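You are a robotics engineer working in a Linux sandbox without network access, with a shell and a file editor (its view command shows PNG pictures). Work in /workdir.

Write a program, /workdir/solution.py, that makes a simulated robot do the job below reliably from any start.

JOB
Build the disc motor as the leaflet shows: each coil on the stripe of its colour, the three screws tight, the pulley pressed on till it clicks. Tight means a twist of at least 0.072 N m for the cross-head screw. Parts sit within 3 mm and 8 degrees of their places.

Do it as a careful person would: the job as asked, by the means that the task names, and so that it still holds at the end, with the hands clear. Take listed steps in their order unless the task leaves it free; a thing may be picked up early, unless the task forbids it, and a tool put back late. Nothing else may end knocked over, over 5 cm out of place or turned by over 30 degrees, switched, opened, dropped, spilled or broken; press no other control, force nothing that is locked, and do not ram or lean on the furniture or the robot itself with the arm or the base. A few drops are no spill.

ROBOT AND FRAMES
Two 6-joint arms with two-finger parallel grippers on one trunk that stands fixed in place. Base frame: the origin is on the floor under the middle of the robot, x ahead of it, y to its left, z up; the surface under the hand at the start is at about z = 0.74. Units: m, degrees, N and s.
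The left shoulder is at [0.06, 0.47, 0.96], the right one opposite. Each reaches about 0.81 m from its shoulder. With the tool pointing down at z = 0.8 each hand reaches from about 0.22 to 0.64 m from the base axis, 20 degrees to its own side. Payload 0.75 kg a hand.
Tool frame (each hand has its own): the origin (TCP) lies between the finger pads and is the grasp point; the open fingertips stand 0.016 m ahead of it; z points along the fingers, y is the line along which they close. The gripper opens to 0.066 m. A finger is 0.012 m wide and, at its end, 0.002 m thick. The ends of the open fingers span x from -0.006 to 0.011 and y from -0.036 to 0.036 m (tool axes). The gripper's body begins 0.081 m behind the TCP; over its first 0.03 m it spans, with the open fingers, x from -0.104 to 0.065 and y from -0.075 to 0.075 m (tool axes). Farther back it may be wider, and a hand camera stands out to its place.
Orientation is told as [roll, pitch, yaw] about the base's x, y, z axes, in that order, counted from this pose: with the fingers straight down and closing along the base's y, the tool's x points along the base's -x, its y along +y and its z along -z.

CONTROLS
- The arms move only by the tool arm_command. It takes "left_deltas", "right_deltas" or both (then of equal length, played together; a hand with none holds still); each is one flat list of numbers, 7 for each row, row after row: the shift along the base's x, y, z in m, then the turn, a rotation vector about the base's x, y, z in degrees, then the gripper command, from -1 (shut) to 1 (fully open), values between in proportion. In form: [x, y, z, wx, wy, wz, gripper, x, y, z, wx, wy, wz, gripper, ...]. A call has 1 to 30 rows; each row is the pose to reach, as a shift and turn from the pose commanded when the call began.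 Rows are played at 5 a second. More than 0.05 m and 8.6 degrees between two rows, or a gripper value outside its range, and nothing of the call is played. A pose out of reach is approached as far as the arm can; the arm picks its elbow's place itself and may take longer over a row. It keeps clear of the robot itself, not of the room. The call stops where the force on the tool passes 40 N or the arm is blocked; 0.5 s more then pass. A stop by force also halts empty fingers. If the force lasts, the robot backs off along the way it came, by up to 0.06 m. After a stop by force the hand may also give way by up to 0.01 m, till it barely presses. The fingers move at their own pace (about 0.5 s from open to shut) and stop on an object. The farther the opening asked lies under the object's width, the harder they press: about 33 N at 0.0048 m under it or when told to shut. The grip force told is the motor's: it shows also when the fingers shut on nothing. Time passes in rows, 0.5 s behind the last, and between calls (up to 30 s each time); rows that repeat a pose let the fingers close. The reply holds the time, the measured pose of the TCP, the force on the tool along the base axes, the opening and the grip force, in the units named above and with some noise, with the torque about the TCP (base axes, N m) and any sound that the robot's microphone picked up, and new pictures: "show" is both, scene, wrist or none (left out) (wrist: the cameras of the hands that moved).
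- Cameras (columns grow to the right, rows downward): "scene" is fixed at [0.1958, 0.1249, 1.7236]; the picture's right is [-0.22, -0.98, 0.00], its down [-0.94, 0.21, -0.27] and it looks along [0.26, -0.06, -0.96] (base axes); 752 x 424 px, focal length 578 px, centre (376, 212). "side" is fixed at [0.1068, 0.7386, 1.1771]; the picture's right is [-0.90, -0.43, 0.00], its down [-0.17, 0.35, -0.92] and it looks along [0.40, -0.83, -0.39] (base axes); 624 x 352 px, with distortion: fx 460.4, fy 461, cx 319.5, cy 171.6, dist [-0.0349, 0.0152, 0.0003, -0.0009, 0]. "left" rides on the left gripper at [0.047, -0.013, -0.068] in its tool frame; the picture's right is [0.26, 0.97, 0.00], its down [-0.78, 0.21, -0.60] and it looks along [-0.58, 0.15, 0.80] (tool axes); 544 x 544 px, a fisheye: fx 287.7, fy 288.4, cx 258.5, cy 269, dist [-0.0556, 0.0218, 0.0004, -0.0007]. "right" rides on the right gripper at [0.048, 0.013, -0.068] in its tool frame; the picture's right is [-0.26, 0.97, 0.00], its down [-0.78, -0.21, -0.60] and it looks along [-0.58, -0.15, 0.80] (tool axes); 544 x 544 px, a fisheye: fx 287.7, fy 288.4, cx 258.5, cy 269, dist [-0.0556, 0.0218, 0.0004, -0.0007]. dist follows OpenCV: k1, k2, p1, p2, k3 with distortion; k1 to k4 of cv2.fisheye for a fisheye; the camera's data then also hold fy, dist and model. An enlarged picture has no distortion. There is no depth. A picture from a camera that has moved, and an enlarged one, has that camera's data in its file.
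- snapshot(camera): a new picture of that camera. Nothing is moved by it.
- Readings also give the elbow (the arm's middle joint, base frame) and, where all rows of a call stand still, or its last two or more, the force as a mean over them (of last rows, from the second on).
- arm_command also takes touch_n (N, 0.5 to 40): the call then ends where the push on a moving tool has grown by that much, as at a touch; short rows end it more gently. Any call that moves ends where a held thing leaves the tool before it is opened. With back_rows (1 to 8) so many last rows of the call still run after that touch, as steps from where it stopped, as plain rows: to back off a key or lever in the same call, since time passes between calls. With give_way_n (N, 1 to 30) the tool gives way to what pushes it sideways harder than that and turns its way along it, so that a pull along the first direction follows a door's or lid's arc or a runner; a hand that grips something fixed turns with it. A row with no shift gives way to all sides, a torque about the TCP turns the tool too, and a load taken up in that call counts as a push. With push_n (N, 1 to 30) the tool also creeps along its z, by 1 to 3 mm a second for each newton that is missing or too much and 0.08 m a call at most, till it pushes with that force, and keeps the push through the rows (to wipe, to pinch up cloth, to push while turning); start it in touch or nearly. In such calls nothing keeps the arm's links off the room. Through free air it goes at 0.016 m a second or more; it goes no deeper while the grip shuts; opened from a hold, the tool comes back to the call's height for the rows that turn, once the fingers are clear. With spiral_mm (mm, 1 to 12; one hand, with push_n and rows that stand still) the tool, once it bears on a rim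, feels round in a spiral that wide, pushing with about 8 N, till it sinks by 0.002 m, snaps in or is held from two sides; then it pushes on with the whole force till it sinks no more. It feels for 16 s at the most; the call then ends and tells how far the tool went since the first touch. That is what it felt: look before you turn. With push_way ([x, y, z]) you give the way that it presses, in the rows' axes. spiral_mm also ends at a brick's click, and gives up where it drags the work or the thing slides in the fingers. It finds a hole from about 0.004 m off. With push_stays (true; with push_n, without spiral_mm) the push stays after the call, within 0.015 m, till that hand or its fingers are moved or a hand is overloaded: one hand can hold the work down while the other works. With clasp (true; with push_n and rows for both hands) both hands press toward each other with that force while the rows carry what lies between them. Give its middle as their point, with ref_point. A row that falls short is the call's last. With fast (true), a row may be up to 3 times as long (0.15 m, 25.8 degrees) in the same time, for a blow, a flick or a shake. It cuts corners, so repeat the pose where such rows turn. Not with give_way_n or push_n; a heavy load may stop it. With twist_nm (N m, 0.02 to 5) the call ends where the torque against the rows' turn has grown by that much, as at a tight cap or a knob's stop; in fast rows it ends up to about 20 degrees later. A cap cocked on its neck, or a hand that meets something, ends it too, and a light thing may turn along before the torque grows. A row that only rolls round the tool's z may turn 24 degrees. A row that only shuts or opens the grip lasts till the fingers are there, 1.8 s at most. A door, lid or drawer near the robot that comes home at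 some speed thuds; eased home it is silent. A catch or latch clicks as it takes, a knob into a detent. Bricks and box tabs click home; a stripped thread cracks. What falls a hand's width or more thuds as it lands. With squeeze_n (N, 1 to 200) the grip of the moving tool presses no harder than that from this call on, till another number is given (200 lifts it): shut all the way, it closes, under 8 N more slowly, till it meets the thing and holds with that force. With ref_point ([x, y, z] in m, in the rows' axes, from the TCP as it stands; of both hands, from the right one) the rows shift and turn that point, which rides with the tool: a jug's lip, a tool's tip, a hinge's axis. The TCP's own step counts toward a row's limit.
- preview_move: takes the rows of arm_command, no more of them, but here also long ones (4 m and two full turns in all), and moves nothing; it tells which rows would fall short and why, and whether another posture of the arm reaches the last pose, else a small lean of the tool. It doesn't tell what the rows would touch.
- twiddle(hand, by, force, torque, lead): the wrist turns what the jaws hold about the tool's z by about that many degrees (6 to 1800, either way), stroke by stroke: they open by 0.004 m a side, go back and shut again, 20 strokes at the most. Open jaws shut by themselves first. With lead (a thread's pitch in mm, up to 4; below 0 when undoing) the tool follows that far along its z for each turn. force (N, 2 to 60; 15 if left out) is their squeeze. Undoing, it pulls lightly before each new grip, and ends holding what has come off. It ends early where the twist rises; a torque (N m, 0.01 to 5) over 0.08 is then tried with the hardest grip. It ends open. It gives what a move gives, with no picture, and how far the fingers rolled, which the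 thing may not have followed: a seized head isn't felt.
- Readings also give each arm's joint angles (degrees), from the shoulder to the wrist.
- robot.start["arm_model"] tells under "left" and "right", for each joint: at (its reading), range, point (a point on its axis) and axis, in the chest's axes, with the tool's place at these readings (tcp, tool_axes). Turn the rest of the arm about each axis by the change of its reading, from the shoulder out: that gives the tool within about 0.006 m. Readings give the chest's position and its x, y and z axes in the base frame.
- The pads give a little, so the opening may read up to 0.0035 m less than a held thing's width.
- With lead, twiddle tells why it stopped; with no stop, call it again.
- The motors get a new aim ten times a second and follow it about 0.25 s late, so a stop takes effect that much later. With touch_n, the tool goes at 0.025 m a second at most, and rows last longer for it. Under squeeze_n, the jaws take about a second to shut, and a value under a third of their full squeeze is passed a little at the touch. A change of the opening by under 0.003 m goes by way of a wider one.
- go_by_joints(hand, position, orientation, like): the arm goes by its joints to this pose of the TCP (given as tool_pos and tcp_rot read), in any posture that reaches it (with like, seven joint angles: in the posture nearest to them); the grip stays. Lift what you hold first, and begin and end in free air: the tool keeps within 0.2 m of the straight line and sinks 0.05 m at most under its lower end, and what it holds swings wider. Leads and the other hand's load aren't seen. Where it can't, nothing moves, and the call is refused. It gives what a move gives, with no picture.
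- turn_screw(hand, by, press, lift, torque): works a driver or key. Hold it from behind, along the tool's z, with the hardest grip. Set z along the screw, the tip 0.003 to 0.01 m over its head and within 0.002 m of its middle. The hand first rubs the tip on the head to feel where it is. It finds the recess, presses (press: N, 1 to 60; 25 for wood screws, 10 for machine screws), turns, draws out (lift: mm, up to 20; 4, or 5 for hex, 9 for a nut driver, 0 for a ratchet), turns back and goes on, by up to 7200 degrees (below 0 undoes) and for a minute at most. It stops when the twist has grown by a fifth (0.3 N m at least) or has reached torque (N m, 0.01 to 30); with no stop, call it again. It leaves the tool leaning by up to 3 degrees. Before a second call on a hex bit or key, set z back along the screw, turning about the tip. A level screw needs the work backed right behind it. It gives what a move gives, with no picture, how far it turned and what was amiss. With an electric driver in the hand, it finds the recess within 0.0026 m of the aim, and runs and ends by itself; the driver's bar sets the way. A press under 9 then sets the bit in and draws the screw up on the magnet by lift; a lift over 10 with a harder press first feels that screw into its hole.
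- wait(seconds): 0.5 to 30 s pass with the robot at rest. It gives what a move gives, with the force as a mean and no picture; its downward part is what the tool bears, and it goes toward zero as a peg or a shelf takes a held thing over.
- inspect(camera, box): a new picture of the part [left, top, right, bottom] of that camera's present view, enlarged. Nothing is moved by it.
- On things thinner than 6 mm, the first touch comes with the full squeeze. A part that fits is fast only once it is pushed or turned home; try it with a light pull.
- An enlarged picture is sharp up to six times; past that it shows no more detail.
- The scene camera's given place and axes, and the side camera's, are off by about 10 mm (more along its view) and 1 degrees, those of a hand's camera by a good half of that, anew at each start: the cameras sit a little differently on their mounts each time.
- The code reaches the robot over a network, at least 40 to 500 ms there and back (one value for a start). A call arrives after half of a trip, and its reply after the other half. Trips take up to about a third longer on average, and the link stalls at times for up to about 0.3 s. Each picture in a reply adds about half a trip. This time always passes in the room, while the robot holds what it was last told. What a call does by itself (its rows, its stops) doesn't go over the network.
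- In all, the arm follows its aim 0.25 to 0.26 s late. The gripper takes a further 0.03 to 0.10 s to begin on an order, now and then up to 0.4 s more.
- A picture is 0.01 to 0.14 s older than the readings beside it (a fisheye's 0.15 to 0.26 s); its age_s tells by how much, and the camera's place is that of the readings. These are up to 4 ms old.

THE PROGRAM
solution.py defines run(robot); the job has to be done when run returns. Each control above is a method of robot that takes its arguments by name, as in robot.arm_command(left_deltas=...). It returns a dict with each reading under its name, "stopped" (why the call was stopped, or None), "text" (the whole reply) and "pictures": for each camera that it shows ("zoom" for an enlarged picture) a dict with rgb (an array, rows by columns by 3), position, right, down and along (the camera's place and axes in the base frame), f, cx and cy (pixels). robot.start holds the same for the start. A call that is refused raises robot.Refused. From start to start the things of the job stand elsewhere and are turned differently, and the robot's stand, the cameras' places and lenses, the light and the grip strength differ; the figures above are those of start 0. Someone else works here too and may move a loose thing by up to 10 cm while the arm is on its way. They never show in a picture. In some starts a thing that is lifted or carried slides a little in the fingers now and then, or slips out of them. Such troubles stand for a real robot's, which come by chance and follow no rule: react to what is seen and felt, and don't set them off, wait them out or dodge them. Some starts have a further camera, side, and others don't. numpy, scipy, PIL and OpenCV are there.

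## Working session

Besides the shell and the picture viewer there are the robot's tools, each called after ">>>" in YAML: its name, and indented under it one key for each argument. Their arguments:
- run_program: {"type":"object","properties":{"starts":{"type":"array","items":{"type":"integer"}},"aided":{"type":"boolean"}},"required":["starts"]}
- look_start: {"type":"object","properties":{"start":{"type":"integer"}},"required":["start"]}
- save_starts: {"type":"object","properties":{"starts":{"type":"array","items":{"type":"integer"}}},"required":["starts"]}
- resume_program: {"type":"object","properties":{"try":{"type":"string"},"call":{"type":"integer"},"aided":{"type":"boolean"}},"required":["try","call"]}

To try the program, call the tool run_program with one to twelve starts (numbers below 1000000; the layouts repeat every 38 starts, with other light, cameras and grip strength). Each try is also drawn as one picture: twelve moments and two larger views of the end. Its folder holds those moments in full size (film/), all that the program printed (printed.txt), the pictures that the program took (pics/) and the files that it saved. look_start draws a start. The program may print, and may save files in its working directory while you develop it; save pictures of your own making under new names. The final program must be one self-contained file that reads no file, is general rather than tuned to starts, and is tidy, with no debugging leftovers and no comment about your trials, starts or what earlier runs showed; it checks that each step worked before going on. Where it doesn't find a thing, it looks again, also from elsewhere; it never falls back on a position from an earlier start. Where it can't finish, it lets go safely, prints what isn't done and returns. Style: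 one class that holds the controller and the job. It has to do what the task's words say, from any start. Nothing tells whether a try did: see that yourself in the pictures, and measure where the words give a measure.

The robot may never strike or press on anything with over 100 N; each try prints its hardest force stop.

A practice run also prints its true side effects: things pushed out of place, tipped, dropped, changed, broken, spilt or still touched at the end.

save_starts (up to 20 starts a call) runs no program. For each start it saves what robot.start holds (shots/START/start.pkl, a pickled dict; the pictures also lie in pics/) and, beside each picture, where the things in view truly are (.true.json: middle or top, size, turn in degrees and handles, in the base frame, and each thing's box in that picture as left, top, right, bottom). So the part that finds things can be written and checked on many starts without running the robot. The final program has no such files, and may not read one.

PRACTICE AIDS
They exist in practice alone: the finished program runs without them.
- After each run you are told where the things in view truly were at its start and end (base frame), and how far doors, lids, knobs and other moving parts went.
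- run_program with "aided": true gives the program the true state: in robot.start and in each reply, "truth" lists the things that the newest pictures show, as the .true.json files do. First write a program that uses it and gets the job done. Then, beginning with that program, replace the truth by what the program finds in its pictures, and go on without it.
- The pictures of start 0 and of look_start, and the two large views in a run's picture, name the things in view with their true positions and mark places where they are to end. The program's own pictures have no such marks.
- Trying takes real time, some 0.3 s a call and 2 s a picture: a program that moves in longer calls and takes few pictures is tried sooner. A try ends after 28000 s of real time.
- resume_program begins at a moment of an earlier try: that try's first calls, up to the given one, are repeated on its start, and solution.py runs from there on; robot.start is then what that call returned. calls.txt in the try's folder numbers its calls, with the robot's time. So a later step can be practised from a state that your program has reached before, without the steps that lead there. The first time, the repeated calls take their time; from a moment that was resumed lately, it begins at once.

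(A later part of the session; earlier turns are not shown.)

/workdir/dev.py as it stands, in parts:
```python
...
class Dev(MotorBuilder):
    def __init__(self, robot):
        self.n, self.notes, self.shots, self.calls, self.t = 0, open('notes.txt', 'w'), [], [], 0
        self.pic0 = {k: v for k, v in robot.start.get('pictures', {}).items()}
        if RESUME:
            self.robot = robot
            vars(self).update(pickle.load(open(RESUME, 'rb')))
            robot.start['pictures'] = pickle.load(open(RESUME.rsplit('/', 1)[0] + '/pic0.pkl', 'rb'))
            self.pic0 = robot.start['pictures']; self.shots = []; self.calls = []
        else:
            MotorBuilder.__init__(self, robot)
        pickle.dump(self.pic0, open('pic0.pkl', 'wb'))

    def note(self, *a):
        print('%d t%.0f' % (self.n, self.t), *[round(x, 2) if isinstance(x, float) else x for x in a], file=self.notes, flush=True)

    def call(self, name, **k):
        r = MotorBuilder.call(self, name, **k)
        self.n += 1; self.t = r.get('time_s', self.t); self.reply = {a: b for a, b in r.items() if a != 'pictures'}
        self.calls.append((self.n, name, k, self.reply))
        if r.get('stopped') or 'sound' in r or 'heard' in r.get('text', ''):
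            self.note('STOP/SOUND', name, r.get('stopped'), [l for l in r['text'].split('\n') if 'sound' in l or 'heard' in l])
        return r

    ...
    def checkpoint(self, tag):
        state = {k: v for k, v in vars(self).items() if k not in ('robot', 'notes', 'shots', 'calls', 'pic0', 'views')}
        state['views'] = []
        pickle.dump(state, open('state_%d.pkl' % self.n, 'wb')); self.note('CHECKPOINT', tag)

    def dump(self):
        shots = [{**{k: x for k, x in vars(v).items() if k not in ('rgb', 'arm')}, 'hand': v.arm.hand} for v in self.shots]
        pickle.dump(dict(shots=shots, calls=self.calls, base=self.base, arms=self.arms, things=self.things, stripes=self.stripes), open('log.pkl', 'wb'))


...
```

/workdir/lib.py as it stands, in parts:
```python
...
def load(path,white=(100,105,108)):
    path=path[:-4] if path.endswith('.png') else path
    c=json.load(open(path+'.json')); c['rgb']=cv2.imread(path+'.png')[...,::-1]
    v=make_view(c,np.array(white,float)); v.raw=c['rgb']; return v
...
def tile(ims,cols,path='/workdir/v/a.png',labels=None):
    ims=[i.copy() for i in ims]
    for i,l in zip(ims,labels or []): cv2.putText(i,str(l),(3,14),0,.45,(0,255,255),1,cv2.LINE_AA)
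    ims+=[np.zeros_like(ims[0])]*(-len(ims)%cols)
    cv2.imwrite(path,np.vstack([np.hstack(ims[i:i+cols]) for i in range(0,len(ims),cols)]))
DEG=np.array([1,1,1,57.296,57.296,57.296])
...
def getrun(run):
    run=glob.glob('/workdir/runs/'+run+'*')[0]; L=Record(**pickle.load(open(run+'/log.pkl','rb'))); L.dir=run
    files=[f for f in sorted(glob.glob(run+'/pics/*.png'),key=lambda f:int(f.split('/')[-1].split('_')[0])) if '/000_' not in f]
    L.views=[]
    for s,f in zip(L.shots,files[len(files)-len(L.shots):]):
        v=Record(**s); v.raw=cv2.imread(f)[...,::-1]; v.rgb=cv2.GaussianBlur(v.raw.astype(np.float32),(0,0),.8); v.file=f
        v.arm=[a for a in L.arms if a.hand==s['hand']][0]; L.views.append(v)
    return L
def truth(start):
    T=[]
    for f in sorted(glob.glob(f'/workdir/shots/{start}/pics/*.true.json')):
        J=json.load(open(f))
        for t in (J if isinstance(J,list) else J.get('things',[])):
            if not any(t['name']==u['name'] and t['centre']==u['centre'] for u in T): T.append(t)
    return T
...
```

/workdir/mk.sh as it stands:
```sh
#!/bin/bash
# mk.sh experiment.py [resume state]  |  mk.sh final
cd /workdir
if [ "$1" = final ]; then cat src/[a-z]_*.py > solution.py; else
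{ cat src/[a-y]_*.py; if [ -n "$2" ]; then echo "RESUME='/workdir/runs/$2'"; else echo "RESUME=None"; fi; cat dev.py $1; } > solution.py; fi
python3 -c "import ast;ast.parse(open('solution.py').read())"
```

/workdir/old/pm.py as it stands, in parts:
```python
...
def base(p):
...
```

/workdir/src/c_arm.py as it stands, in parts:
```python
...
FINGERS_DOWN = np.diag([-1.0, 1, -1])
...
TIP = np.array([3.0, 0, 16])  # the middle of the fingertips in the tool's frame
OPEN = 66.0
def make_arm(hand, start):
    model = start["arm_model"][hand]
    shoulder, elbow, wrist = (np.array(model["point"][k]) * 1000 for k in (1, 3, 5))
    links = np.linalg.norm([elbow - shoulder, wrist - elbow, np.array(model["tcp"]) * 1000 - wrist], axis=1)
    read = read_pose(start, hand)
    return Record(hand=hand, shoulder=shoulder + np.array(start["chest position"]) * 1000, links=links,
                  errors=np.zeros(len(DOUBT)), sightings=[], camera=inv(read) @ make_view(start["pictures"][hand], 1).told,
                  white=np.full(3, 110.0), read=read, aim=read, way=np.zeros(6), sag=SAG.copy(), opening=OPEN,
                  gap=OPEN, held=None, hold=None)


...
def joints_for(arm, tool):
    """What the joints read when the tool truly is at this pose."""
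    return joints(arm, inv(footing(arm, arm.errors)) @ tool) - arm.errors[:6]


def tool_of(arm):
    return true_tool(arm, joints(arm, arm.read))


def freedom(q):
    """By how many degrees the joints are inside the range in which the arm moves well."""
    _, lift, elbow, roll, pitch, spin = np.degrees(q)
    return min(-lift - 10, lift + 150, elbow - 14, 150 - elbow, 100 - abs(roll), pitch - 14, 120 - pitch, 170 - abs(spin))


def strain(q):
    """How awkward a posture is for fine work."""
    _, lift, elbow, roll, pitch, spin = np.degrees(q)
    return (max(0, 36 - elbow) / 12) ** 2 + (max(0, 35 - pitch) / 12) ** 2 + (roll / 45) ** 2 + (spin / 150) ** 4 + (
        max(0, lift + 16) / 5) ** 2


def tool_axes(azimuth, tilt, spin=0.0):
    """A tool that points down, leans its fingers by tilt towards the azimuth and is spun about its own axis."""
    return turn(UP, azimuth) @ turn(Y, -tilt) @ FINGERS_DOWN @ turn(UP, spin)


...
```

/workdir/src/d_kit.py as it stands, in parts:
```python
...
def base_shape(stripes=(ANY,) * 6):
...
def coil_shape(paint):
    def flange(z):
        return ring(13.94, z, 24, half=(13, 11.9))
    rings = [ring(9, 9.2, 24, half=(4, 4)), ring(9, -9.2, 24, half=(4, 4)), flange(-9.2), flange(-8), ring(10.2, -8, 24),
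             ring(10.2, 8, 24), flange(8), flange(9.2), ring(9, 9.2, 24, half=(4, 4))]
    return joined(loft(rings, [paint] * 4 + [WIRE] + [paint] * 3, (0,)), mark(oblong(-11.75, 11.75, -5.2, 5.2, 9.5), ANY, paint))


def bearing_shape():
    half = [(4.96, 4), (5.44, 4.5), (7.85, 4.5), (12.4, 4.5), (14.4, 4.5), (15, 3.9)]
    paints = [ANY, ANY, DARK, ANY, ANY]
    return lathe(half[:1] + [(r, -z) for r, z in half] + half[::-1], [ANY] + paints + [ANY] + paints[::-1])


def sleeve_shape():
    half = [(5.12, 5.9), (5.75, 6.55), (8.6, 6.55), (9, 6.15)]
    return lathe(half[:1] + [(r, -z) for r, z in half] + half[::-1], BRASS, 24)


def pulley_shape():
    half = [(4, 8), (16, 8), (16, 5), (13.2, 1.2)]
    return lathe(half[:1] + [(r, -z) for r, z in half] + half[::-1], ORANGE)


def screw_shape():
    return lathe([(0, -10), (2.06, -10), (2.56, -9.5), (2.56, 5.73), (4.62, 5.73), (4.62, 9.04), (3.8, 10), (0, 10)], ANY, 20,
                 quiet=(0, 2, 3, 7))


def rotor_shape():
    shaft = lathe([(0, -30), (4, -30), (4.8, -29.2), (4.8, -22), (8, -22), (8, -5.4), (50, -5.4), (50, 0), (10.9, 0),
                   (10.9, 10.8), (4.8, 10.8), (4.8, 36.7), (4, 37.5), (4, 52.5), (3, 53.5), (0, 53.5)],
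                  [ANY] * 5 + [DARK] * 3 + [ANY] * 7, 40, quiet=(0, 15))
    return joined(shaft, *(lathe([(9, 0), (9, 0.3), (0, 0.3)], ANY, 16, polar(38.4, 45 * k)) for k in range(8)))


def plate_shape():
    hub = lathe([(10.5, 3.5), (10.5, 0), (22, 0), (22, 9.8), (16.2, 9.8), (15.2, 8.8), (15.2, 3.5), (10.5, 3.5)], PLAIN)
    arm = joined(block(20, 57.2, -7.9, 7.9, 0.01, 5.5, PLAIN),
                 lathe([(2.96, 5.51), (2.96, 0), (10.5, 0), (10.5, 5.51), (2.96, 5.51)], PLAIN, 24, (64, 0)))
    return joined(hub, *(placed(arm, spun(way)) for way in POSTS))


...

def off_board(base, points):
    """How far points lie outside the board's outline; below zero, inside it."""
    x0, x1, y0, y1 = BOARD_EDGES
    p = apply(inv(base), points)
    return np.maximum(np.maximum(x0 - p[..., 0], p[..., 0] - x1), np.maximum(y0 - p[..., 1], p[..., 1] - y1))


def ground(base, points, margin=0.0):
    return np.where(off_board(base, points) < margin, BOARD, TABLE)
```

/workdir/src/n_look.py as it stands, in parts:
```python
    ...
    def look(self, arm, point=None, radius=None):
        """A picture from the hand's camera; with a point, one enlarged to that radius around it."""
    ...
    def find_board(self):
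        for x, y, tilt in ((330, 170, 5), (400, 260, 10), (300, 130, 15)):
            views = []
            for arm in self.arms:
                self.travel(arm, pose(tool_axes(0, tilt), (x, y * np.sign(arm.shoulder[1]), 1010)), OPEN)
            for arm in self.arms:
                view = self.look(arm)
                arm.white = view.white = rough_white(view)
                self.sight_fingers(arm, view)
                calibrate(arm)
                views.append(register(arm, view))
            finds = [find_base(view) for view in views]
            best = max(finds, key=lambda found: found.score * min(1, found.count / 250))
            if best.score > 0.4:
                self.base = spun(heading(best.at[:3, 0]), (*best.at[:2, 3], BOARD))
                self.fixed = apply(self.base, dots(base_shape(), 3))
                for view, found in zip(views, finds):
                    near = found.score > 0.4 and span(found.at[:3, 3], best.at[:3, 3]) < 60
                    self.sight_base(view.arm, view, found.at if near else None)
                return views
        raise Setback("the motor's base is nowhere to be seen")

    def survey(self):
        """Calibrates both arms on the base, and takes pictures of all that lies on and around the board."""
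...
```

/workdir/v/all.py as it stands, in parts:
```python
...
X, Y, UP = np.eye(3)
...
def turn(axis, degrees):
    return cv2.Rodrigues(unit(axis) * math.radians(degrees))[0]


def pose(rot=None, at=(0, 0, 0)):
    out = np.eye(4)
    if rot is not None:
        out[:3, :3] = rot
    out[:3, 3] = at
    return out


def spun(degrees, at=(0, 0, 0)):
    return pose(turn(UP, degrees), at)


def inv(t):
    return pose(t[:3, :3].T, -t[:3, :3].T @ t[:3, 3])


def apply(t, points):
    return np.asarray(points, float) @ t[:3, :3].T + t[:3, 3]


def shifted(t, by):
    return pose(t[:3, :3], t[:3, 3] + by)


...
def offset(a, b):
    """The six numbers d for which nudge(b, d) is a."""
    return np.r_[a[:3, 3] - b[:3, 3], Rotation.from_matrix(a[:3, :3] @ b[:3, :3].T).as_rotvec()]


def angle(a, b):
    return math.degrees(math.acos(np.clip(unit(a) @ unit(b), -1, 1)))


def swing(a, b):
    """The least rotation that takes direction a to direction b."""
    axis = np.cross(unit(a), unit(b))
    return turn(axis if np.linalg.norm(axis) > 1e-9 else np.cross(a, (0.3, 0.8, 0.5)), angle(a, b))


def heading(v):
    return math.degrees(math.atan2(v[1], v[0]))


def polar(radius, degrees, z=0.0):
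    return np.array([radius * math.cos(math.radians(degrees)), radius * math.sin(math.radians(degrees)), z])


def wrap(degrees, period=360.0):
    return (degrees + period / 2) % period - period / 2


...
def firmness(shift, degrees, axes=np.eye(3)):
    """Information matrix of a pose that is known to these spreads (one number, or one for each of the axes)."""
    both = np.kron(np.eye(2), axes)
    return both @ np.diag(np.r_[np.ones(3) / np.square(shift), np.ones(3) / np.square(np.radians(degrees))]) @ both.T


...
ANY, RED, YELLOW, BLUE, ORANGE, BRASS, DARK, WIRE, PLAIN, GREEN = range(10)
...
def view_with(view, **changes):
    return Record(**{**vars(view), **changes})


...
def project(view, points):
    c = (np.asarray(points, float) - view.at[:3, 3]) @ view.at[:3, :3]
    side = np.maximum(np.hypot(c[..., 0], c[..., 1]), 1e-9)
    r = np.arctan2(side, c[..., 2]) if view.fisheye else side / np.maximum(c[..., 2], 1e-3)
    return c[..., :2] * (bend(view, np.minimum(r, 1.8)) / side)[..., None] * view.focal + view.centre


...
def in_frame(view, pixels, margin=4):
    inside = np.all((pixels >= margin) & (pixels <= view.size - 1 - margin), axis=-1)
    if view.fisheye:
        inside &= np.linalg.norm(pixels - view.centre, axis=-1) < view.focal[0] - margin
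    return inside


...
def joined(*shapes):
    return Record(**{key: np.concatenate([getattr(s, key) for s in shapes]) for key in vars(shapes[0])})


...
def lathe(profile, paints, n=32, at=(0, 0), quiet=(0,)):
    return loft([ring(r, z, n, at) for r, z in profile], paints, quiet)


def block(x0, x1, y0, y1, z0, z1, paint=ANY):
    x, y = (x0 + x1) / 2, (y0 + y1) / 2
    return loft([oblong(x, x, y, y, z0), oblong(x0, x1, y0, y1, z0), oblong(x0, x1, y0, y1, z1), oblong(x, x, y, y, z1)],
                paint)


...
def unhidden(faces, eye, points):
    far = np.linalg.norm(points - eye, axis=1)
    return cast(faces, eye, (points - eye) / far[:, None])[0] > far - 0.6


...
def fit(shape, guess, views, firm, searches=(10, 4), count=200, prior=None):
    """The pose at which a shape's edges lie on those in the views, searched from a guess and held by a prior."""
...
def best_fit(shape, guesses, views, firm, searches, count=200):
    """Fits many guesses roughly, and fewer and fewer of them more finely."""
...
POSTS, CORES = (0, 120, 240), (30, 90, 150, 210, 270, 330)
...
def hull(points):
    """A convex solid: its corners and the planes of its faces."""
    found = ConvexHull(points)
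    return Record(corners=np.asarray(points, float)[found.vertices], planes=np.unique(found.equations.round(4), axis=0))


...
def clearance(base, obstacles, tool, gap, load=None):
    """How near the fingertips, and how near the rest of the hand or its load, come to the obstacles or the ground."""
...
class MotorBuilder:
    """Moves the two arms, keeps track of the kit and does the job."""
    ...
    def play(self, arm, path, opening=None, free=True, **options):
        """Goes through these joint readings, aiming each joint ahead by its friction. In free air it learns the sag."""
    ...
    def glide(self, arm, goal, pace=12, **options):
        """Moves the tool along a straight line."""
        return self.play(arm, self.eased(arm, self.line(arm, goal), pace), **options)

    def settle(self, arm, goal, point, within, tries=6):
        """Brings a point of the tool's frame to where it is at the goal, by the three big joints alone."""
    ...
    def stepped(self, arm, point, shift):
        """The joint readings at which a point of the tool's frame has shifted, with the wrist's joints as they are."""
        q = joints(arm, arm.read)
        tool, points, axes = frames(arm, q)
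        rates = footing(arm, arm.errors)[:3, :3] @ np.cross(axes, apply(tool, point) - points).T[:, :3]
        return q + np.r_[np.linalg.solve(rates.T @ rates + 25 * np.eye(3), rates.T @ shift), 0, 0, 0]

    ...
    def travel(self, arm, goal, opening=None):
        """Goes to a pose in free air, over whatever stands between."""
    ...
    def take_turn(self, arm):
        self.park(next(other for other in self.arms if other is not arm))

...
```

```bash
cd /workdir && python3 - <<'E'
s=open('src/d_kit.py').read()
a=s.index('def rotor_shape'); b=s.index('def plate_shape')
s=s[:a]+'''def rotor_shape():
    shaft = lathe([(0, -31), (3.2, -31), (4.2, -30), (4.2, -22), (8, -22), (8, -4), (50, -4), (50, 0), (10.7, 0),
                   (10.7, 11.4), (4.2, 11.4), (4.2, 34.4), (3.8, 34.9), (3.8, 52), (2.8, 53), (0, 53)],
                  [ANY] * 5 + [DARK] * 3 + [ANY] * 7, 40, quiet=(0, 15))
    return joined(shaft, *(lathe([(9.1, 0), (9.1, 1), (0, 1)], ANY, 16, polar(38.1, 45 * k)) for k in range(8)))


'''+s[b:]
a=s.index('def off_board')
s=s[:a]+'''def fixtures_shape():
    """What stands on the board: the base's nest, and the pegs and holders of the parts and of the screwdriver."""
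    pegs = [(*polar(82.6, way)[:2], 6.5, 10.7) for way in (60, -60, 150, -150)]
    pegs += [(-87.1, y, 4.5, 10.6) for y in (-16.6, 16.6)] + [(-130, 50, 3.8, 7.6), (-130, -10, 2.8, 7.6)]
    pegs += [(-125, y, 8, 8) for y in (-83, -115, -147)] + [(x, y, 3.6, 9.5) for x in (10, 65) for y in (136, 187.5, 239)]
    pegs += [(x, 115, r, z) for x in (-65, -125) for r, z in ((9, 7.5), (4, 14))] + [(25, -190, 14, 14), (25, -190, 9.5, 19)]
    pegs += [(-90, 214.5, 17, 16.5), (-115, -235, 14, 42)]
    return joined(block(-95, -74, -11.5, 11.5, 0, 10), lathe([(12, 42), (20, 75), (20, 98), (0, 100)], ANY, 16, (-115, -238)),
                  *(lathe([(r, 0), (r, z), (0, z)], ANY, 16, (x, y)) for x, y, r, z in pegs))


'''+s[a:]
open('src/d_kit.py','w').write(s)
s=open('src/c_arm.py').read()
a=s.index('    return (max(0, 36 - elbow)'); b=s.index('def tool_axes')
s=s[:a]+'''    return ((max(0, 60 - elbow) / 17) ** 2 + (max(0, 35 - pitch) / 12) ** 2 + (roll / 45) ** 2 + (spin / 150) ** 4
            + (max(0, lift + 16) / 5) ** 2)


'''+s[b:]
open('src/c_arm.py','w').write(s)
s=open('src/n_look.py').read()
s=s.replace("self.fixed = apply(self.base, dots(base_shape(), 3))","self.fixed = apply(self.base, dots(joined(base_shape(), fixtures_shape()), 3))")
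open('src/n_look.py','w').write(s)
E
cat > src/e_set.py <<'E'
# ---------------------------------------------------------------------------------------------------- the parts


def make_grip(way, point, width, depth):
    """The fingers close on a point of a part, along its y turned by way, and their tips reach that deep past it."""
    return Record(at=pose(turn(UP, way) @ FINGERS_DOWN, point), width=width, depth=depth)


def holding(grip, pitch):
    """The tool's pose in the part's frame, when it is pitched about the line along which the fingers close."""
    return grip.at @ pose(turn(Y, pitch)) @ pose(None, UP * grip.depth - TIP)


def make_kind(name, shape, paint, period, grips, pitches, flips=False):
    """A kind of part. It fits its place again after a turn by period (0: by any angle) and, if it flips, upside down."""
    corners = shape.faces.reshape(-1, 3)
    return Record(name=name, shape=shape, paint=paint, period=period, grips=grips, pitches=pitches, flips=flips,
                  dots=dots(shape, 2.5), hull=hull(np.unique(corners.round(2), axis=0)), foot=corners[:, 2].min(),
                  top=corners[:, 2].max(), radius=np.linalg.norm(corners, axis=1).max())


def coil_kind(name, paint):
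    grips = [make_grip(way, (0, 0, 8.6), width, 8) for way, width in ((0, 23.8), (90, 26), (50, 27.9), (130, 27.9))]
    return make_kind(name, coil_shape(paint), paint, 180, grips, 60)


COILS = {RED: coil_kind("red coil", RED), YELLOW: coil_kind("yellow coil", YELLOW), BLUE: coil_kind("blue coil", BLUE)}
BEARING = make_kind("bearing", bearing_shape(), ANY, 0, [make_grip(0, (0, 0, 2.5), 30, 2.5)], 45, flips=True)
SLEEVE = make_kind("sleeve", sleeve_shape(), BRASS, 0, [make_grip(0, (0, 0, 1.5), 18, 3.5)], 60, flips=True)
PULLEY = make_kind("pulley", pulley_shape(), ORANGE, 0, [make_grip(0, (0, 0, 6.5), 32, 7)], 60, flips=True)
SCREW = make_kind("screw", screw_shape(), ANY, 0, [make_grip(0, (0, 0, 7.6), 9.2, 3)], 60)
ROTOR = make_kind("rotor", rotor_shape(), DARK, 0, [make_grip(0, (0, 0, 44), 7.6, 6)], 55)
PLATE = make_kind("plate", plate_shape(), ANY, 120, [make_grip(way, (38, 0, 2.7), 15.8, 4) for way in (0, 180)], 45)


def turns(kind):
    return range(0, 360, kind.period or 15)


def lined_up(kind, seat, at):
    """Of the poses in which a part fits a seat, the one that is turned least from its present pose."""
    local = inv(seat) @ at
    yaw = heading(swing(local[:3, 2], UP) @ local[:3, 0])
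    return seat @ spun(yaw - wrap(yaw, kind.period) if kind.period else yaw)


def resting(base, kind, rot, point):
    """The pose, with these axes and over this point, in which a part touches the board or the table."""
    corners = kind.hull.corners @ rot.T + (point[0], point[1], 0)
    return pose(rot, (point[0], point[1], (ground(base, corners) - corners[:, 2]).max()))


E
cat > src/o_take.py <<'E'
    # ------------------------------------------------------------------------------------------------ taking

    def effort(self, arm, tool):
        if tool[2, 2] > -0.4:
            return math.inf
        q = joints_for(arm, tool)
        return strain(q) + (angle(tool[:3, 2], -UP) / 30) ** 2 if freedom(q) > 3 else math.inf

    def crowding(self, tool, gap, obstacles):
        """What it costs that the hand comes near to things at a pose and on its way there."""
        near = np.min([clearance(self.base, obstacles, tool @ pose(None, -UP * back), gap) for back in (0, 15)], axis=0)
        if near[0] < 0.5 or near[1] < 3:
            return math.inf
        return (max(0, 3.5 - near[0]) / 1.5) ** 2 + (max(0, 12 - near[1]) / 4) ** 2

    def plan(self, thing, seats, arms=None):
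        """The best way to take a thing up and set it on one of the seats, if there is any."""
        kind, obstacles, options = thing.kind, self.obstacles([thing]), []
        for arm, grip, pitch in product(arms or self.arms, kind.grips, range(-kind.pitches, kind.pitches + 1, 5)):
            ends = []
            for places in ([thing.at], seats):
                tools = [place @ spun(way) @ holding(grip, pitch) for place in places for way in turns(kind)]
                costs = [(self.effort(arm, tool), k) for k, tool in enumerate(tools)]
                ends.append([(cost, tools[k], places[k // len(turns(kind))]) for cost, k in sorted(costs) if cost < 40])
            if all(ends):
                extra = (pitch / 40) ** 2 + 0.3 * kind.grips.index(grip) * (kind.period == 180)
                options.append((extra + ends[0][0][0] / 2 + ends[1][0][0], extra, arm, grip, ends))
        best = Record(cost=math.inf)
        for least, extra, arm, grip, ends in sorted(options, key=lambda option: option[0]):
            if least >= best.cost:
                break
            take = min(((cost / 2 + self.crowding(tool, grip.width + play, obstacles) + (14 - play) / 8, tool, play)
                        for cost, tool, _ in ends[0][:8] for play in (14, 8)), key=lambda option: option[0])
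            put = min(((cost + self.crowding(tool, grip.width + 5, obstacles), tool, seat) for cost, tool, seat in ends[1][:8]),
                      key=lambda option: option[0])
            if extra + take[0] + put[0] < best.cost:
                best = Record(cost=extra + take[0] + put[0], arm=arm, grip=grip, tool=take[1], opening=grip.width + take[2],
                              put=put[1], seat=put[2])
        return best

    def measure(self, thing, views, searches=(16, 8, 4)):
        """Fits a thing near the pose in which it is believed to be, and stands it upright where it nearly is."""
        shape = thing.kind.shape
        found = fit(shape, thing.at, views, firmness(4, 6), searches, 300)
        if angle(found.at[:3, 2], UP) < 5:
            upright = pose(swing(found.at[:3, 2], UP) @ found.at[:3, :3], found.at[:3, 3])
            again = fit(shape, upright, views, firmness(2, (0.3, 0.3, 10)), searches[-1:], 300, shifted(upright, UP * (thing.at[2, 3] - upright[2, 3])))
            if again.score > found.score - 0.04:
                return again
        return found

    def take(self, thing, plan):
        """Picks a thing up as planned; false if it isn't where it was, or doesn't come along."""
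        arm, kind = plan.arm, thing.kind
        back = pose(None, -UP * (plan.grip.depth + kind.top - plan.grip.at[2, 3] + 22))
        self.take_turn(arm)
        self.travel(arm, plan.tool @ back, OPEN)
        view = self.look(arm, thing.at[:3, 3], kind.radius + 16)
        found = self.measure(thing, [view])
        self.note('take', kind.name, arm.hand, found.score, found.count, offset(found.at, thing.at) * DEG)
        if found.score < 0.35:
            return False
        tool = lined_up(kind, found.at, thing.at) @ inv(thing.at) @ plan.tool
        thing.at, point = found.at, TIP - UP * plan.grip.depth
        self.glide(arm, tool @ pose(None, -UP * 4), opening=plan.opening)
        self.settle(arm, tool, point, (0.9, 1.3))
        self.note(' at grip', (apply(tool_of(arm), point) - apply(tool, point)), offset(tool_of(arm), tool)[3:] * 57.3)
        self.grip(arm, plan.grip.width + 3)
        self.grip(arm, 0, 5)
        arm.held, arm.hold = thing, inv(tool_of(arm)) @ thing.at
        arm.hold[:3, 3] -= Y * apply(arm.hold, plan.grip.at[:3, 3] * (kind is PLATE, 0, 1))[1] * (kind is not PLATE)
        arm.width = arm.gap
        self.glide(arm, shifted(tool_of(arm), UP * 30))
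        self.note(' gap', arm.width, arm.gap, plan.grip.width)
        if abs(arm.gap - plan.grip.width + 1) > 3.5:
            arm.held = None
            return False
        return True

E
cat > src/p_put.py <<'E'
    # ------------------------------------------------------------------------------------------------ fitting

    def covered(self, view, without=None):
        """The view with the parts that are already in, and the one in the hand, among what hides things in it."""
        arm = view.arm
        faces = [apply(t.at, t.kind.shape.faces) for t in self.things if t.done and t is not without]
        if arm.held and arm.held is not without:
            faces.append(apply(view.tool @ arm.hold, arm.held.kind.shape.faces))
        return view_with(view, screens=np.concatenate([view.screens] + faces))

    def sight_hold(self, arm):
        """Measures how the hand holds its part."""
        kind = arm.held.kind
        view = self.look(arm, apply(tool_of(arm), arm.hold[:3, 3]), kind.radius + 6)
        guess = view.tool @ arm.hold
        found = fit(kind.shape, guess, [view], firmness((2, 0.7, 2), (2, 4, 2), view.tool[:3, :3]), (24, 12, 6, 3), 400)
        self.note(' hold', found.score, found.count, offset(inv(view.tool) @ found.at, arm.hold) * DEG)
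        if found.score > 0.3:
            arm.hold = inv(view.tool) @ found.at
        return found

    def sight_work(self, arm):
        """Where the base is, as this hand sees it from where it stands."""
        view = self.covered(self.look(arm))
        found = fit(joined(base_shape(self.stripes), fixtures_shape()), self.base, [view], firmness(3, 0.7), (10, 5, 3), 900)
        self.note(' work', found.score, found.count, offset(found.at, self.base) * DEG)
        return found.at

    def lower(self, arm, seat, heights):
        """Takes the held part down through these heights over its seat; gives how far above it the part stays."""
        point = apply(arm.hold, UP * arm.held.kind.foot)
        foot = apply(seat, UP * arm.held.kind.foot)
        for height in heights:
            self.play(arm, [self.stepped(arm, point, foot + seat[:3, 2] * height - apply(tool_of(arm), point))], free=False)
            miss = apply(tool_of(arm), point) - foot
            self.note('   low', float(height), miss, np.array(self.reply[arm.hand + '_wrist_force']))
        return miss[2]

    def insert(self, arm, plan, entry):
        thing = arm.held
        kind, local = thing.kind, inv(self.base) @ plan.seat
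        seat = lined_up(kind, plan.seat, plan.put @ arm.hold)
        self.travel(arm, shifted(seat, UP * (entry + 14)) @ inv(arm.hold))
        self.sight_hold(arm)
        seat = lined_up(kind, self.sight_work(arm) @ local, tool_of(arm) @ arm.hold)
        point = apply(arm.hold, UP * kind.foot)
        goal = shifted(seat, UP * (entry + 3)) @ inv(arm.hold)
        self.glide(arm, goal)
        self.settle(arm, goal, point, (0.6, 1.3))
        self.note(' over', apply(tool_of(arm), point) - apply(goal, point), offset(tool_of(arm), goal)[3:] * 57.3)
        left = self.lower(arm, seat, np.r_[np.arange(entry, 0, -3), 0, -3, -6])
        thing.at = tool_of(arm) @ arm.hold
        self.grip(arm, arm.gap + 7, 4)
        arm.held = None
        self.glide(arm, tool_of(arm) @ pose(None, -UP * 35))
        self.grip(arm, OPEN, 40)
        thing.at, thing.done = seat, True
        view = self.look(arm, seat[:3, 3], kind.radius + 16)
        found = fit(kind.shape, seat, [self.covered(view, thing)], firmness(3, 5), (16, 8, 4), 300)
        self.note(' after', found.score, found.count, offset(found.at, seat) * DEG)

E
cat >> dev.py <<'E'


def truth_things(d, truth):
    """Dev only: things from the truth, relative to the base."""
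    T = truth
    b = [np.array(t['centre']) * 1000 - (41, -190, 0) for t in T if 'plate' in t['name']] + [np.array(t['centre']) * 1000 + (30, 0, 0) for t in T if 'board' in t['name']]
    b = np.r_[b[0][:2], 749]; out = []
    for t in T:
        kind = next((k for key, k in (('red coil', COILS[RED]), ('yellow coil', COILS[YELLOW]), ('blue coil', COILS[BLUE]), ('bearing', BEARING), ('sleeve', SLEEVE),
                     ('pulley', PULLEY), ('head screw', SCREW), ('rotor', ROTOR), ('plate', PLATE)) if key in t['name']), None)
        if kind is None: continue
        c = np.array(t['centre']) * 1000 - b
        if kind is PLATE: at = spun(0, (25, -190, 14))
        elif kind is ROTOR: at = spun(0, c + (0, 0, -11))
        else: at = spun(t['yaw'], c)
        thing = Record(kind=kind, at=d.base @ at, done=False, tilt=t['tilt'])
        if kind is not PLATE:
            tilts = [(t['tilt'], w) for w in range(0, 360, 30)] if t['tilt'] else [(0, 0)]
            yaws = range(0, 180, 30) if kind.period else (0, 15, 30) if kind is ROTOR else (0,)
            views = sorted([v for v in d.views if in_frame(v, project(v, thing.at[:3, 3]), 20) and unhidden(v.screens, v.at[:3, 3], thing.at[None, :3, 3])[0]], key=lambda v: np.linalg.norm(v.at[:3, 3] - thing.at[:3, 3]))[:3]
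            f = best_fit(kind.shape, [pose(turn(polar(1, w), a) @ turn(UP, y), thing.at[:3, 3]) for a, w in tilts for y in yaws], views, firmness(1, 10 if t['tilt'] else (.5, .5, 30)), (5, 4, 3), 100)
            thing.at = f.at
        out.append(thing); d.note('thing', kind.name, (inv(d.base) @ thing.at)[:3, 3].round(), thing.at[:3, 2], t['tilt'])
    return out
E
cat > x2.py <<'E'
def experiment(d):
    d.survey()
    d.things = truth_things(d, pickle.load(open('/workdir/v/truth0.pkl','rb')))
    d.stripes=(BLUE,RED,YELLOW)*2
    d.checkpoint('survey')
E
python3 - <<'E'
exec(open('/workdir/lib.py').read())
pickle.dump(truth(0),open('/workdir/v/truth0.pkl','wb'))
E
sed -i 's/gap=OPEN, held=None, hold=None)/gap=OPEN, held=None, hold=None, width=0.0)/' src/c_arm.py
ls src; ./mk.sh x2.py
```

```text
a_geom.py
b_view.py
c_arm.py
d_kit.py
e_room.py
e_set.py
f_find.py
m_motion.py
n_look.py
o_take.py
p_put.py
```

```bash
cd /workdir && cat > x2.py <<'E'
def do(d, thing, seats, entry):
    c0=time.process_time()
    plan = d.plan(thing, [d.base @ s for s in seats])
    if plan.cost == math.inf: d.note('NO PLAN', thing.kind.name); return
    d.note('PLAN', thing.kind.name, plan.arm.hand, plan.cost, 'tilts', angle(plan.tool[:3,2],-UP), angle(plan.put[:3,2],-UP), np.degrees(joints_for(plan.arm,plan.tool)).round(), np.degrees(joints_for(plan.arm,plan.put)).round(), plan.opening, time.process_time()-c0)
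    if d.take(thing, plan): d.insert(plan.arm, plan, entry)
    d.checkpoint(thing.kind.name)

def experiment(d):
    d.survey()
    d.things = truth_things(d, pickle.load(open('/workdir/v/truth0.pkl','rb')))
    d.stripes=(BLUE,RED,YELLOW)*2
    d.checkpoint('survey')
    of=lambda k:[t for t in d.things if t.kind.name==k.name and not t.done]
    do(d, of(BEARING)[0], [spun(0,(0,0,11.5))], 5)
    for way,paint in list(zip(CORES,d.stripes))[:4]:
        do(d, min(of(COILS[paint]),key=lambda t:abs(t.at[1,3]+50)), [spun(way+90,polar(38,way,21.2))], 18.3)
E
./mk.sh x2.py
```

```text
(no output)
```

>>> run_program:
  starts: [0]
  aided: true

```text
start 0: the program ran to its end; ended at 64 s after 34 calls; force stops 0; side effects: none; picture: runs/011_start0/film.png
truly, at the start (base frame, m): red coil middle [0.55, 0.313, 0.749], turned 163.0 degrees; yellow coil middle [0.492, 0.144, 0.758], turned -88.0 degrees; blue coil middle [0.392, -0.222, 0.758], turned -176.0 degrees; red coil middle [0.6, 0.035, 0.755], turned -7.0 degrees; yellow coil middle [0.599, -0.107, 0.755], turned 131.0 degrees; blue coil middle [0.311, 0.073, 0.758], turned 60.0 degrees; ball bearing middle [0.415, 0.045, 0.761], turned -90.0 degrees; ball bearing middle [0.355, 0.045, 0.761], turned -90.0 degrees; black magnet rotor middle [0.376, 0.202, 0.791], turned 127.0 degrees; brass spacer sleeve middle [0.506, 0.229, 0.749], turned -176.0 degrees; three-armed end plate middle [0.521, -0.26, 0.768], turned -90.0 degrees; cross-head screw middle [0.416, -0.325, 0.759], turned 27.0 degrees; cross-head screw middle [0.32, -0.211, 0.759], turned 21.0 degrees; cross-head screw middle [0.292, -0.244, 0.75], turned 2.0 degrees; orange pulley middle [0.507, 0.046, 0.757], turned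 -35.0 degrees; motor kit board middle [0.45, -0.07, 0.766], turned -90.0 degrees
truly, at the end (base frame, m): red coil middle [0.55, 0.313, 0.749], turned 163.0 degrees; yellow coil middle [0.492, 0.144, 0.758], turned -88.0 degrees; blue coil middle [0.392, -0.222, 0.758], turned -176.0 degrees; red coil middle [0.6, 0.035, 0.755], turned -7.0 degrees; yellow coil middle [0.599, -0.107, 0.755], turned 131.0 degrees; blue coil middle [0.311, 0.073, 0.758], turned 60.0 degrees; ball bearing middle [0.415, 0.045, 0.761], turned -90.0 degrees; ball bearing middle [0.355, 0.045, 0.761], turned -90.0 degrees; black magnet rotor middle [0.376, 0.202, 0.791], turned 127.0 degrees; brass spacer sleeve middle [0.506, 0.229, 0.749], turned -176.0 degrees; three-armed end plate middle [0.521, -0.26, 0.768], turned -90.0 degrees; cross-head screw middle [0.416, -0.325, 0.759], turned 27.0 degrees; cross-head screw middle [0.32, -0.211, 0.759], turned 21.0 degrees; cross-head screw middle [0.292, -0.244, 0.75], turned 2.0 degrees; orange pulley middle [0.507, 0.046, 0.757], turned -35.0 degrees; stubby screwdriver middle [0.365, -0.308, 0.797], turned -84.0 degrees
Traceback (most recent call last):
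  File "solution.py", line 1193, in run
    experiment(d)
    ~~~~~~~~~~^^^
  File "solution.py", line 1238, in experiment
    do(d, min(of(COILS[paint]),key=lambda t:abs(t.at[1,3]+50)), [spun(way+90,polar(38,way,21.2))], 18.3)
    ~~^^^^^^^^^^^^^^^^^^^^^^^^^^^^^^^^^^^^^^^^^^^^^^^^^^^^^^^^^^^^^^^^^^^^^^^^^^^^^^^^^^^^^^^^^^^^^^^^^^
  File "solution.py", line 1224, in do
    plan = d.plan(thing, [d.base @ s for s in seats])
  File "solution.py", line 1030, in plan
    extra = (pitch / 40) ** 2 + 0.3 * kind.grips.index(grip) * (kind.period == 180)
                                      ~~~~~~~~~~~~~~~~^^^^^^
ValueError: The truth value of an array with more than one element is ambiguous. Use a.any() or a.all()
real 99 cpu 12
```

```bash
cd /workdir && cat runs/011_start0/notes.txt; python3 - <<'E'
s=open('/workdir/src/o_take.py').read()
s=s.replace("0.3 * kind.grips.index(grip) * (kind.period == 180)","grip.cost")
open('/workdir/src/o_take.py','w').write(s)
s=open('/workdir/src/e_set.py').read()
s=s.replace("def make_grip(way, point, width, depth):","def make_grip(way, point, width, depth, cost=0.0):").replace("width=width, depth=depth)","width=width, depth=depth, cost=cost)")
s=s.replace("""[make_grip(way, (0, 0, 8.6), width, 8) for way, width in ((0, 23.8), (90, 26), (50, 27.9), (130, 27.9))]""","""[make_grip(way, (0, 0, 8.6), width, 8, cost)
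             for way, width, cost in ((0, 23.8, 0), (90, 26, 0.3), (50, 27.9, 1), (130, 27.9, 1))]""")
open('/workdir/src/e_set.py','w').write(s)
E
cat > /tmp/t.py <<'E'
exec(open('/workdir/lib.py').read())
d=MotorBuilder.__new__(MotorBuilder); vars(d).update(pickle.load(open('runs/011_start0/state_34.pkl','rb')))
t=d.things[6]; arm=d.arms[0]; print(t.kind.name,t.at)
tool=t.at@holding(t.kind.grips[0],0); ob=d.obstacles([t])
print(tool,clearance(d.base,ob,tool,44),d.effort(arm,tool))
tool=d.base@spun(0,(0,0,11.5))@holding(t.kind.grips[0],0)
print(clearance(d.base,ob,tool,35),d.effort(arm,tool))
E
python3 /tmp/t.py
```

```text
34 t64 thing red coil [ 69. 382.   2.] [-0.01  0.    1.  ] 0
34 t64 thing yellow coil [ 11. 214.  11.] [ 0. -0.  1.] 0
34 t64 thing blue coil [ -88. -152.   10.] [0.01 0.   1.  ] 0
34 t64 thing red coil [120. 105.   6.] [ 0.43 -0.01  0.9 ] 27
34 t64 thing yellow coil [119. -38.   7.] [ 0.46 -0.    0.89] 29
34 t64 thing blue coil [-170.  143.   10.] [-0.   -0.01  1.  ] 0
34 t64 thing bearing [-65. 116.  11.] [ 0.01 -0.    1.  ] 0
34 t64 thing bearing [-126.  115.   13.] [ 0.01 -0.    1.  ] 0
34 t64 thing rotor [-105.  272.   32.] [-0. -0.  1.] 0
34 t64 thing sleeve [ 25. 299.   1.] [-0.06  0.99  0.09] 90
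34 t64 thing plate [  25. -190.   14.] [0. 0. 1.] 0
34 t64 thing screw [ -64. -256.    9.] [-0.01  0.01  1.  ] 0
34 t64 thing screw [-160. -141.    9.] [-0.01  0.    1.  ] 0
34 t64 thing screw [-188. -174.   -1.] [0.01 0.01 1.  ] 0
34 t64 thing pulley [ 28. 116.   7.] [-0.01 -0.    1.  ] 0
34 t64 CHECKPOINT survey
34 t64 NO PLAN bearing
bearing [[  0.98  -0.2    0.01 416.77]
 [  0.2    0.98  -0.    58.74]
 [ -0.01   0.     1.   760.23]
 [  0.     0.     0.     1.  ]]
[[ -0.98  -0.2   -0.01 419.85]
 [ -0.2    0.98   0.    59.32]
 [  0.01   0.    -1.   776.2 ]
 [  0.     0.     0.     1.  ]] (np.float64(11.021874469884551), np.float64(11.764783376841738)) inf
(np.float64(-0.6000000000000014), np.float64(8.400626542578909)) 2.1618398743277107
```

```bash
cd /workdir && python3 - <<'E'
s=open('/workdir/src/o_take.py').read()
s=s.replace("""put = min(((cost + self.crowding(tool, grip.width + 5, obstacles), tool, seat) for cost, tool, seat in ends[1][:8]),
                      key=lambda option: option[0])""","""put = min(((cost + self.crowding(shifted(tool, UP * 3), grip.width + 5, obstacles), tool, seat)
                       for cost, tool, seat in ends[1][:8]), key=lambda option: option[0])""")
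open('/workdir/src/o_take.py','w').write(s)
s=open('/workdir/dev.py').read()
s=s.replace("self.pic0 = robot.start['pictures']; self.shots = []; self.calls = []","""self.pic0 = robot.start['pictures']; self.shots = []; self.calls = []
            for t in self.things: t.kind = next(k for k in [*COILS.values(), BEARING, SLEEVE, PULLEY, SCREW, ROTOR, PLATE] if k.name == t.kind.name)""")
s=s.replace("self.calls.append((self.n, name, k, self.reply))","self.calls.append((self.n, name, k, self.reply, [a.aim for a in self.arms]))")
open('/workdir/dev.py','w').write(s)
s=open('/workdir/x2.py').read()
a=s.index("    d.survey()"); b=s.index("    of=lambda")
s=s[:a]+s[b:]
open('/workdir/x2.py','w').write(s)
E
tail -3 runs/011_start0/calls.txt; ./mk.sh x2.py 011_start0/state_34.pkl
```

```text
32 61.2 s snapshot
33 63.9 s arm_command
34 64.0 s snapshot
```

>>> resume_program:
  try: "011_start0"
  call: 34

```text
start 0: the program ran to its end; ended at 174 s after 92 calls; force stops 0; side effects: none; picture: runs/012_start0/film.png
truly, at the start (base frame, m): red coil middle [0.55, 0.313, 0.749], turned 163.0 degrees; yellow coil middle [0.492, 0.144, 0.758], turned -88.0 degrees; blue coil middle [0.392, -0.222, 0.758], turned -176.0 degrees; red coil middle [0.6, 0.035, 0.755], turned -7.0 degrees; yellow coil middle [0.599, -0.107, 0.755], turned 131.0 degrees; blue coil middle [0.311, 0.073, 0.758], turned 60.0 degrees; ball bearing middle [0.415, 0.045, 0.761], turned -90.0 degrees; ball bearing middle [0.355, 0.045, 0.761], turned -90.0 degrees; black magnet rotor middle [0.376, 0.202, 0.791], turned 127.0 degrees; brass spacer sleeve middle [0.506, 0.229, 0.749], turned -176.0 degrees; three-armed end plate middle [0.521, -0.26, 0.768], turned -90.0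 degrees; cross-head screw middle [0.416, -0.325, 0.759], turned 27.0 degrees; cross-head screw middle [0.32, -0.211, 0.759], turned 21.0 degrees; cross-head screw middle [0.292, -0.244, 0.75], turned 2.0 degrees; orange pulley middle [0.507, 0.046, 0.757], turned -35.0 degrees; motor kit board middle [0.45, -0.07, 0.766], turned -90.0 degrees
truly, at the end (base frame, m): red coil middle [0.55, 0.313, 0.749], turned 163.0 degrees; yellow coil middle [0.492, 0.144, 0.758], turned -88.0 degrees; blue coil middle [0.448, -0.089, 0.77], turned -60.0 degrees; red coil middle [0.6, 0.035, 0.755], turned -7.0 degrees; yellow coil middle [0.599, -0.107, 0.755], turned 131.0 degrees; blue coil middle [0.518, -0.05, 0.785], turned -62.0 degrees; ball bearing middle [0.481, -0.069, 0.76], turned -105.0 degrees; ball bearing middle [0.355, 0.045, 0.761], turned -90.0 degrees; black magnet rotor middle [0.376, 0.202, 0.791], turned 127.0 degrees; brass spacer sleeve middle [0.506, 0.229, 0.749], turned -176.0 degrees; three-armed end plate middle [0.521, -0.26, 0.768], turned -90.0 degrees; cross-head screw middle [0.32, -0.211, 0.759], turned 21.0 degrees; cross-head screw middle [0.292, -0.244, 0.75], turned 2.0 degrees; orange pulley middle [0.507, 0.046, 0.757], turned -35.0 degrees; motor base middle [0.471, -0.07, 0.78], turned -90.0 degrees; motor kit board middle [0.45, -0.07, 0.766], turned -90.0 degrees
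real 218 cpu 9
```

```bash
cd /workdir && cat runs/012_start0/notes.txt; cat > sh.py <<'E'
exec(open('/workdir/lib.py').read())
L=getrun(sys.argv[1]); ks=[int(a) for a in sys.argv[4:]] or range(len(L.views)); w=int(sys.argv[3])
V=[v for v in L.views if v.n in ks] if sys.argv[4:] else L.views
tile([cv2.resize(((v.raw[...,::-1]/255.)**.75*255).astype('u1'),(w,w),interpolation=cv2.INTER_AREA) for v in V],int(sys.argv[2]),labels=[v.n for v in V])
E
python3 sh.py 012_start0 4 330
```

```text
34 t64 PLAN bearing right 3.88 tilts 14.67 15.0 [ 56. -20.  38.  -3.  55.  17.] [ 45. -31.  60.  -4.  45.  19.] 44 2.08
36 t70 take bearing right 0.77 458 [-0.28 -0.62  1.42 -0.02 -0.57 -0.36]
42 t75  at grip [ 0.18 -0.47  0.87] [-0.02  0.04 -0.05]
45 t81  gap 28.0 28.0 30
47 t84  hold 0.78 559 [-0.99  0.02 -1.45 -0.57 -0.31  0.29]
48 t84  work 0.72 823 [-0.49 -0.01  0.01 -0.06 -0.05 -0.06]
51 t87  over [-0.14  0.22 -0.61] [ 0.33 -0.09  0.52]
52 t88    low 5.0 [0.38 0.47 7.28] [-0.8 -0.7  3.7]
53 t89    low 2.0 [-0.3  -0.28  4.11] [-5.4 -5.7  5.5]
54 t90    low 0.0 [-0.35 -0.29  1.62] [-6.5 -6.5  4.4]
55 t90    low -3.0 [-0.21 -0.22  1.13] [-4.6 -5.4  6.4]
56 t91    low -6.0 [ 0.1  -0.37  1.12] [-9.2 -9.9  9.4]
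60 t95  after 0.73 464 [ 0.28  0.15  0.58 -0.02  0.17  0.53]
60 t95 CHECKPOINT bearing
60 t95 PLAN blue coil right 4.3 tilts 20.44 20.0 [ 60. -25.  51.  20.  50. -59.] [ 48. -20.  37. -18.  61.  67.] 41.9 0.34
62 t101 take blue coil right 0.49 326 [ 0.43  0.11 -0.62 -0.55  0.07  0.09]
67 t106  at grip [ 0.71 -0.43  0.2 ] [-0.71  1.42  0.35]
70 t110  gap 26.4 26.4 27.9
72 t117  hold 0.48 425 [-0.68 -0.25 -1.06  0.57 -0.13 -0.15]
73 t117  work 0.74 1050 [ 0.49  0.3  -0.08 -0.1   0.07  0.23]
80 t124  over [-0.68  0.34  0.3 ] [ 1.06 -1.21  0.81]
81 t124    low 18.3 [ 0.82  0.91 20.56] [-12.6 -12.6   0.6]
82 t125    low 15.3 [ 0.86  1.03 19.65] [-11.6 -10.5   3. ]
83 t126    low 12.3 [ 1.22  1.26 19.65] [-8.1 -9.4  7.4]
84 t126    low 9.3 [ 3.17  1.61 19.03] [-10.4 -10.7   8.6]
85 t127    low 6.3 [ 4.12  1.83 18.82] [-5.7 -7.  10.1]
86 t128    low 3.3 [ 5.86  2.31 17.72] [-7.7 -8.5 10.3]
87 t129    low 0.3 [ 5.9   2.43 14.25] [ 1.1 -0.1 10. ]
88 t130    low 0.0 [ 5.91  2.47 13.75] [ 7.9  8.2 12.1]
89 t130    low -3.0 [ 5.81  2.32 13.34] [ 2.7  2.  13.4]
90 t131    low -6.0 [ 6.66  2.5  12.95] [ 0.6  1.9 16.7]
94 t136  after 0.11 326 [ 2.33 -0.24 -2.45  0.61 -1.34  0.18]
94 t136 CHECKPOINT blue coil
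94 t136 NO PLAN red coil
94 t136 NO PLAN yellow coil
94 t136 PLAN blue coil right 0.49 tilts 5.32 5.0 [ 35. -46.  90.   5.  49.  30.] [ 47. -28.  52.  -4.  66. -70.] 37.8 0.3
96 t141 take blue coil right 0.65 295 [-0.48  0.47  0.4   0.01 -0.51 -0.05]
99 t144  at grip [-0.14  0.    0.04] [-0.57  0.69 -0.24]
102 t149  gap 23.0 23.0 23.8
104 t156  hold 0.53 354 [-0.3  -0.13  2.43  0.31  0.79  0.04]
105 t156  work 0.72 701 [ 0.34 -0.48 -0.16  0.2   0.11  0.23]
112 t162  over [ 0.78 -0.39  0.96] [-1.43  1.72 -0.48]
113 t163    low 18.3 [ 1.41  0.48 21.24] [-6.2 -7.5  3. ]
114 t163    low 15.3 [ 1.3   0.59 18.94] [-5.6 -6.4  2.1]
115 t164    low 12.3 [ 0.46  1.03 14.88] [-5.4 -5.5  4.1]
116 t165    low 9.3 [ 0.12  0.88 11.11] [-12.4 -11.8   2.2]
117 t166    low 6.3 [0.1  0.82 9.44] [-9.6 -9.7  3.3]
118 t166    low 3.3 [0.05 0.81 6.75] [-10.7  -9.3   4. ]
119 t167    low 0.3 [0.15 0.82 4.85] [-9.8 -8.3  6.2]
120 t168    low 0.0 [0.14 0.83 4.35] [-9.7 -7.4  7.3]
121 t169    low -3.0 [0.04 1.04 2.85] [-10.6 -10.6   8. ]
122 t170    low -6.0 [0.2  0.93 2.24] [-16.7 -15.8  10.3]
126 t174  after 0.62 282 [-0.05  0.26  1.26  0.16 -0.18  0.27]
126 t174 CHECKPOINT blue coil
```

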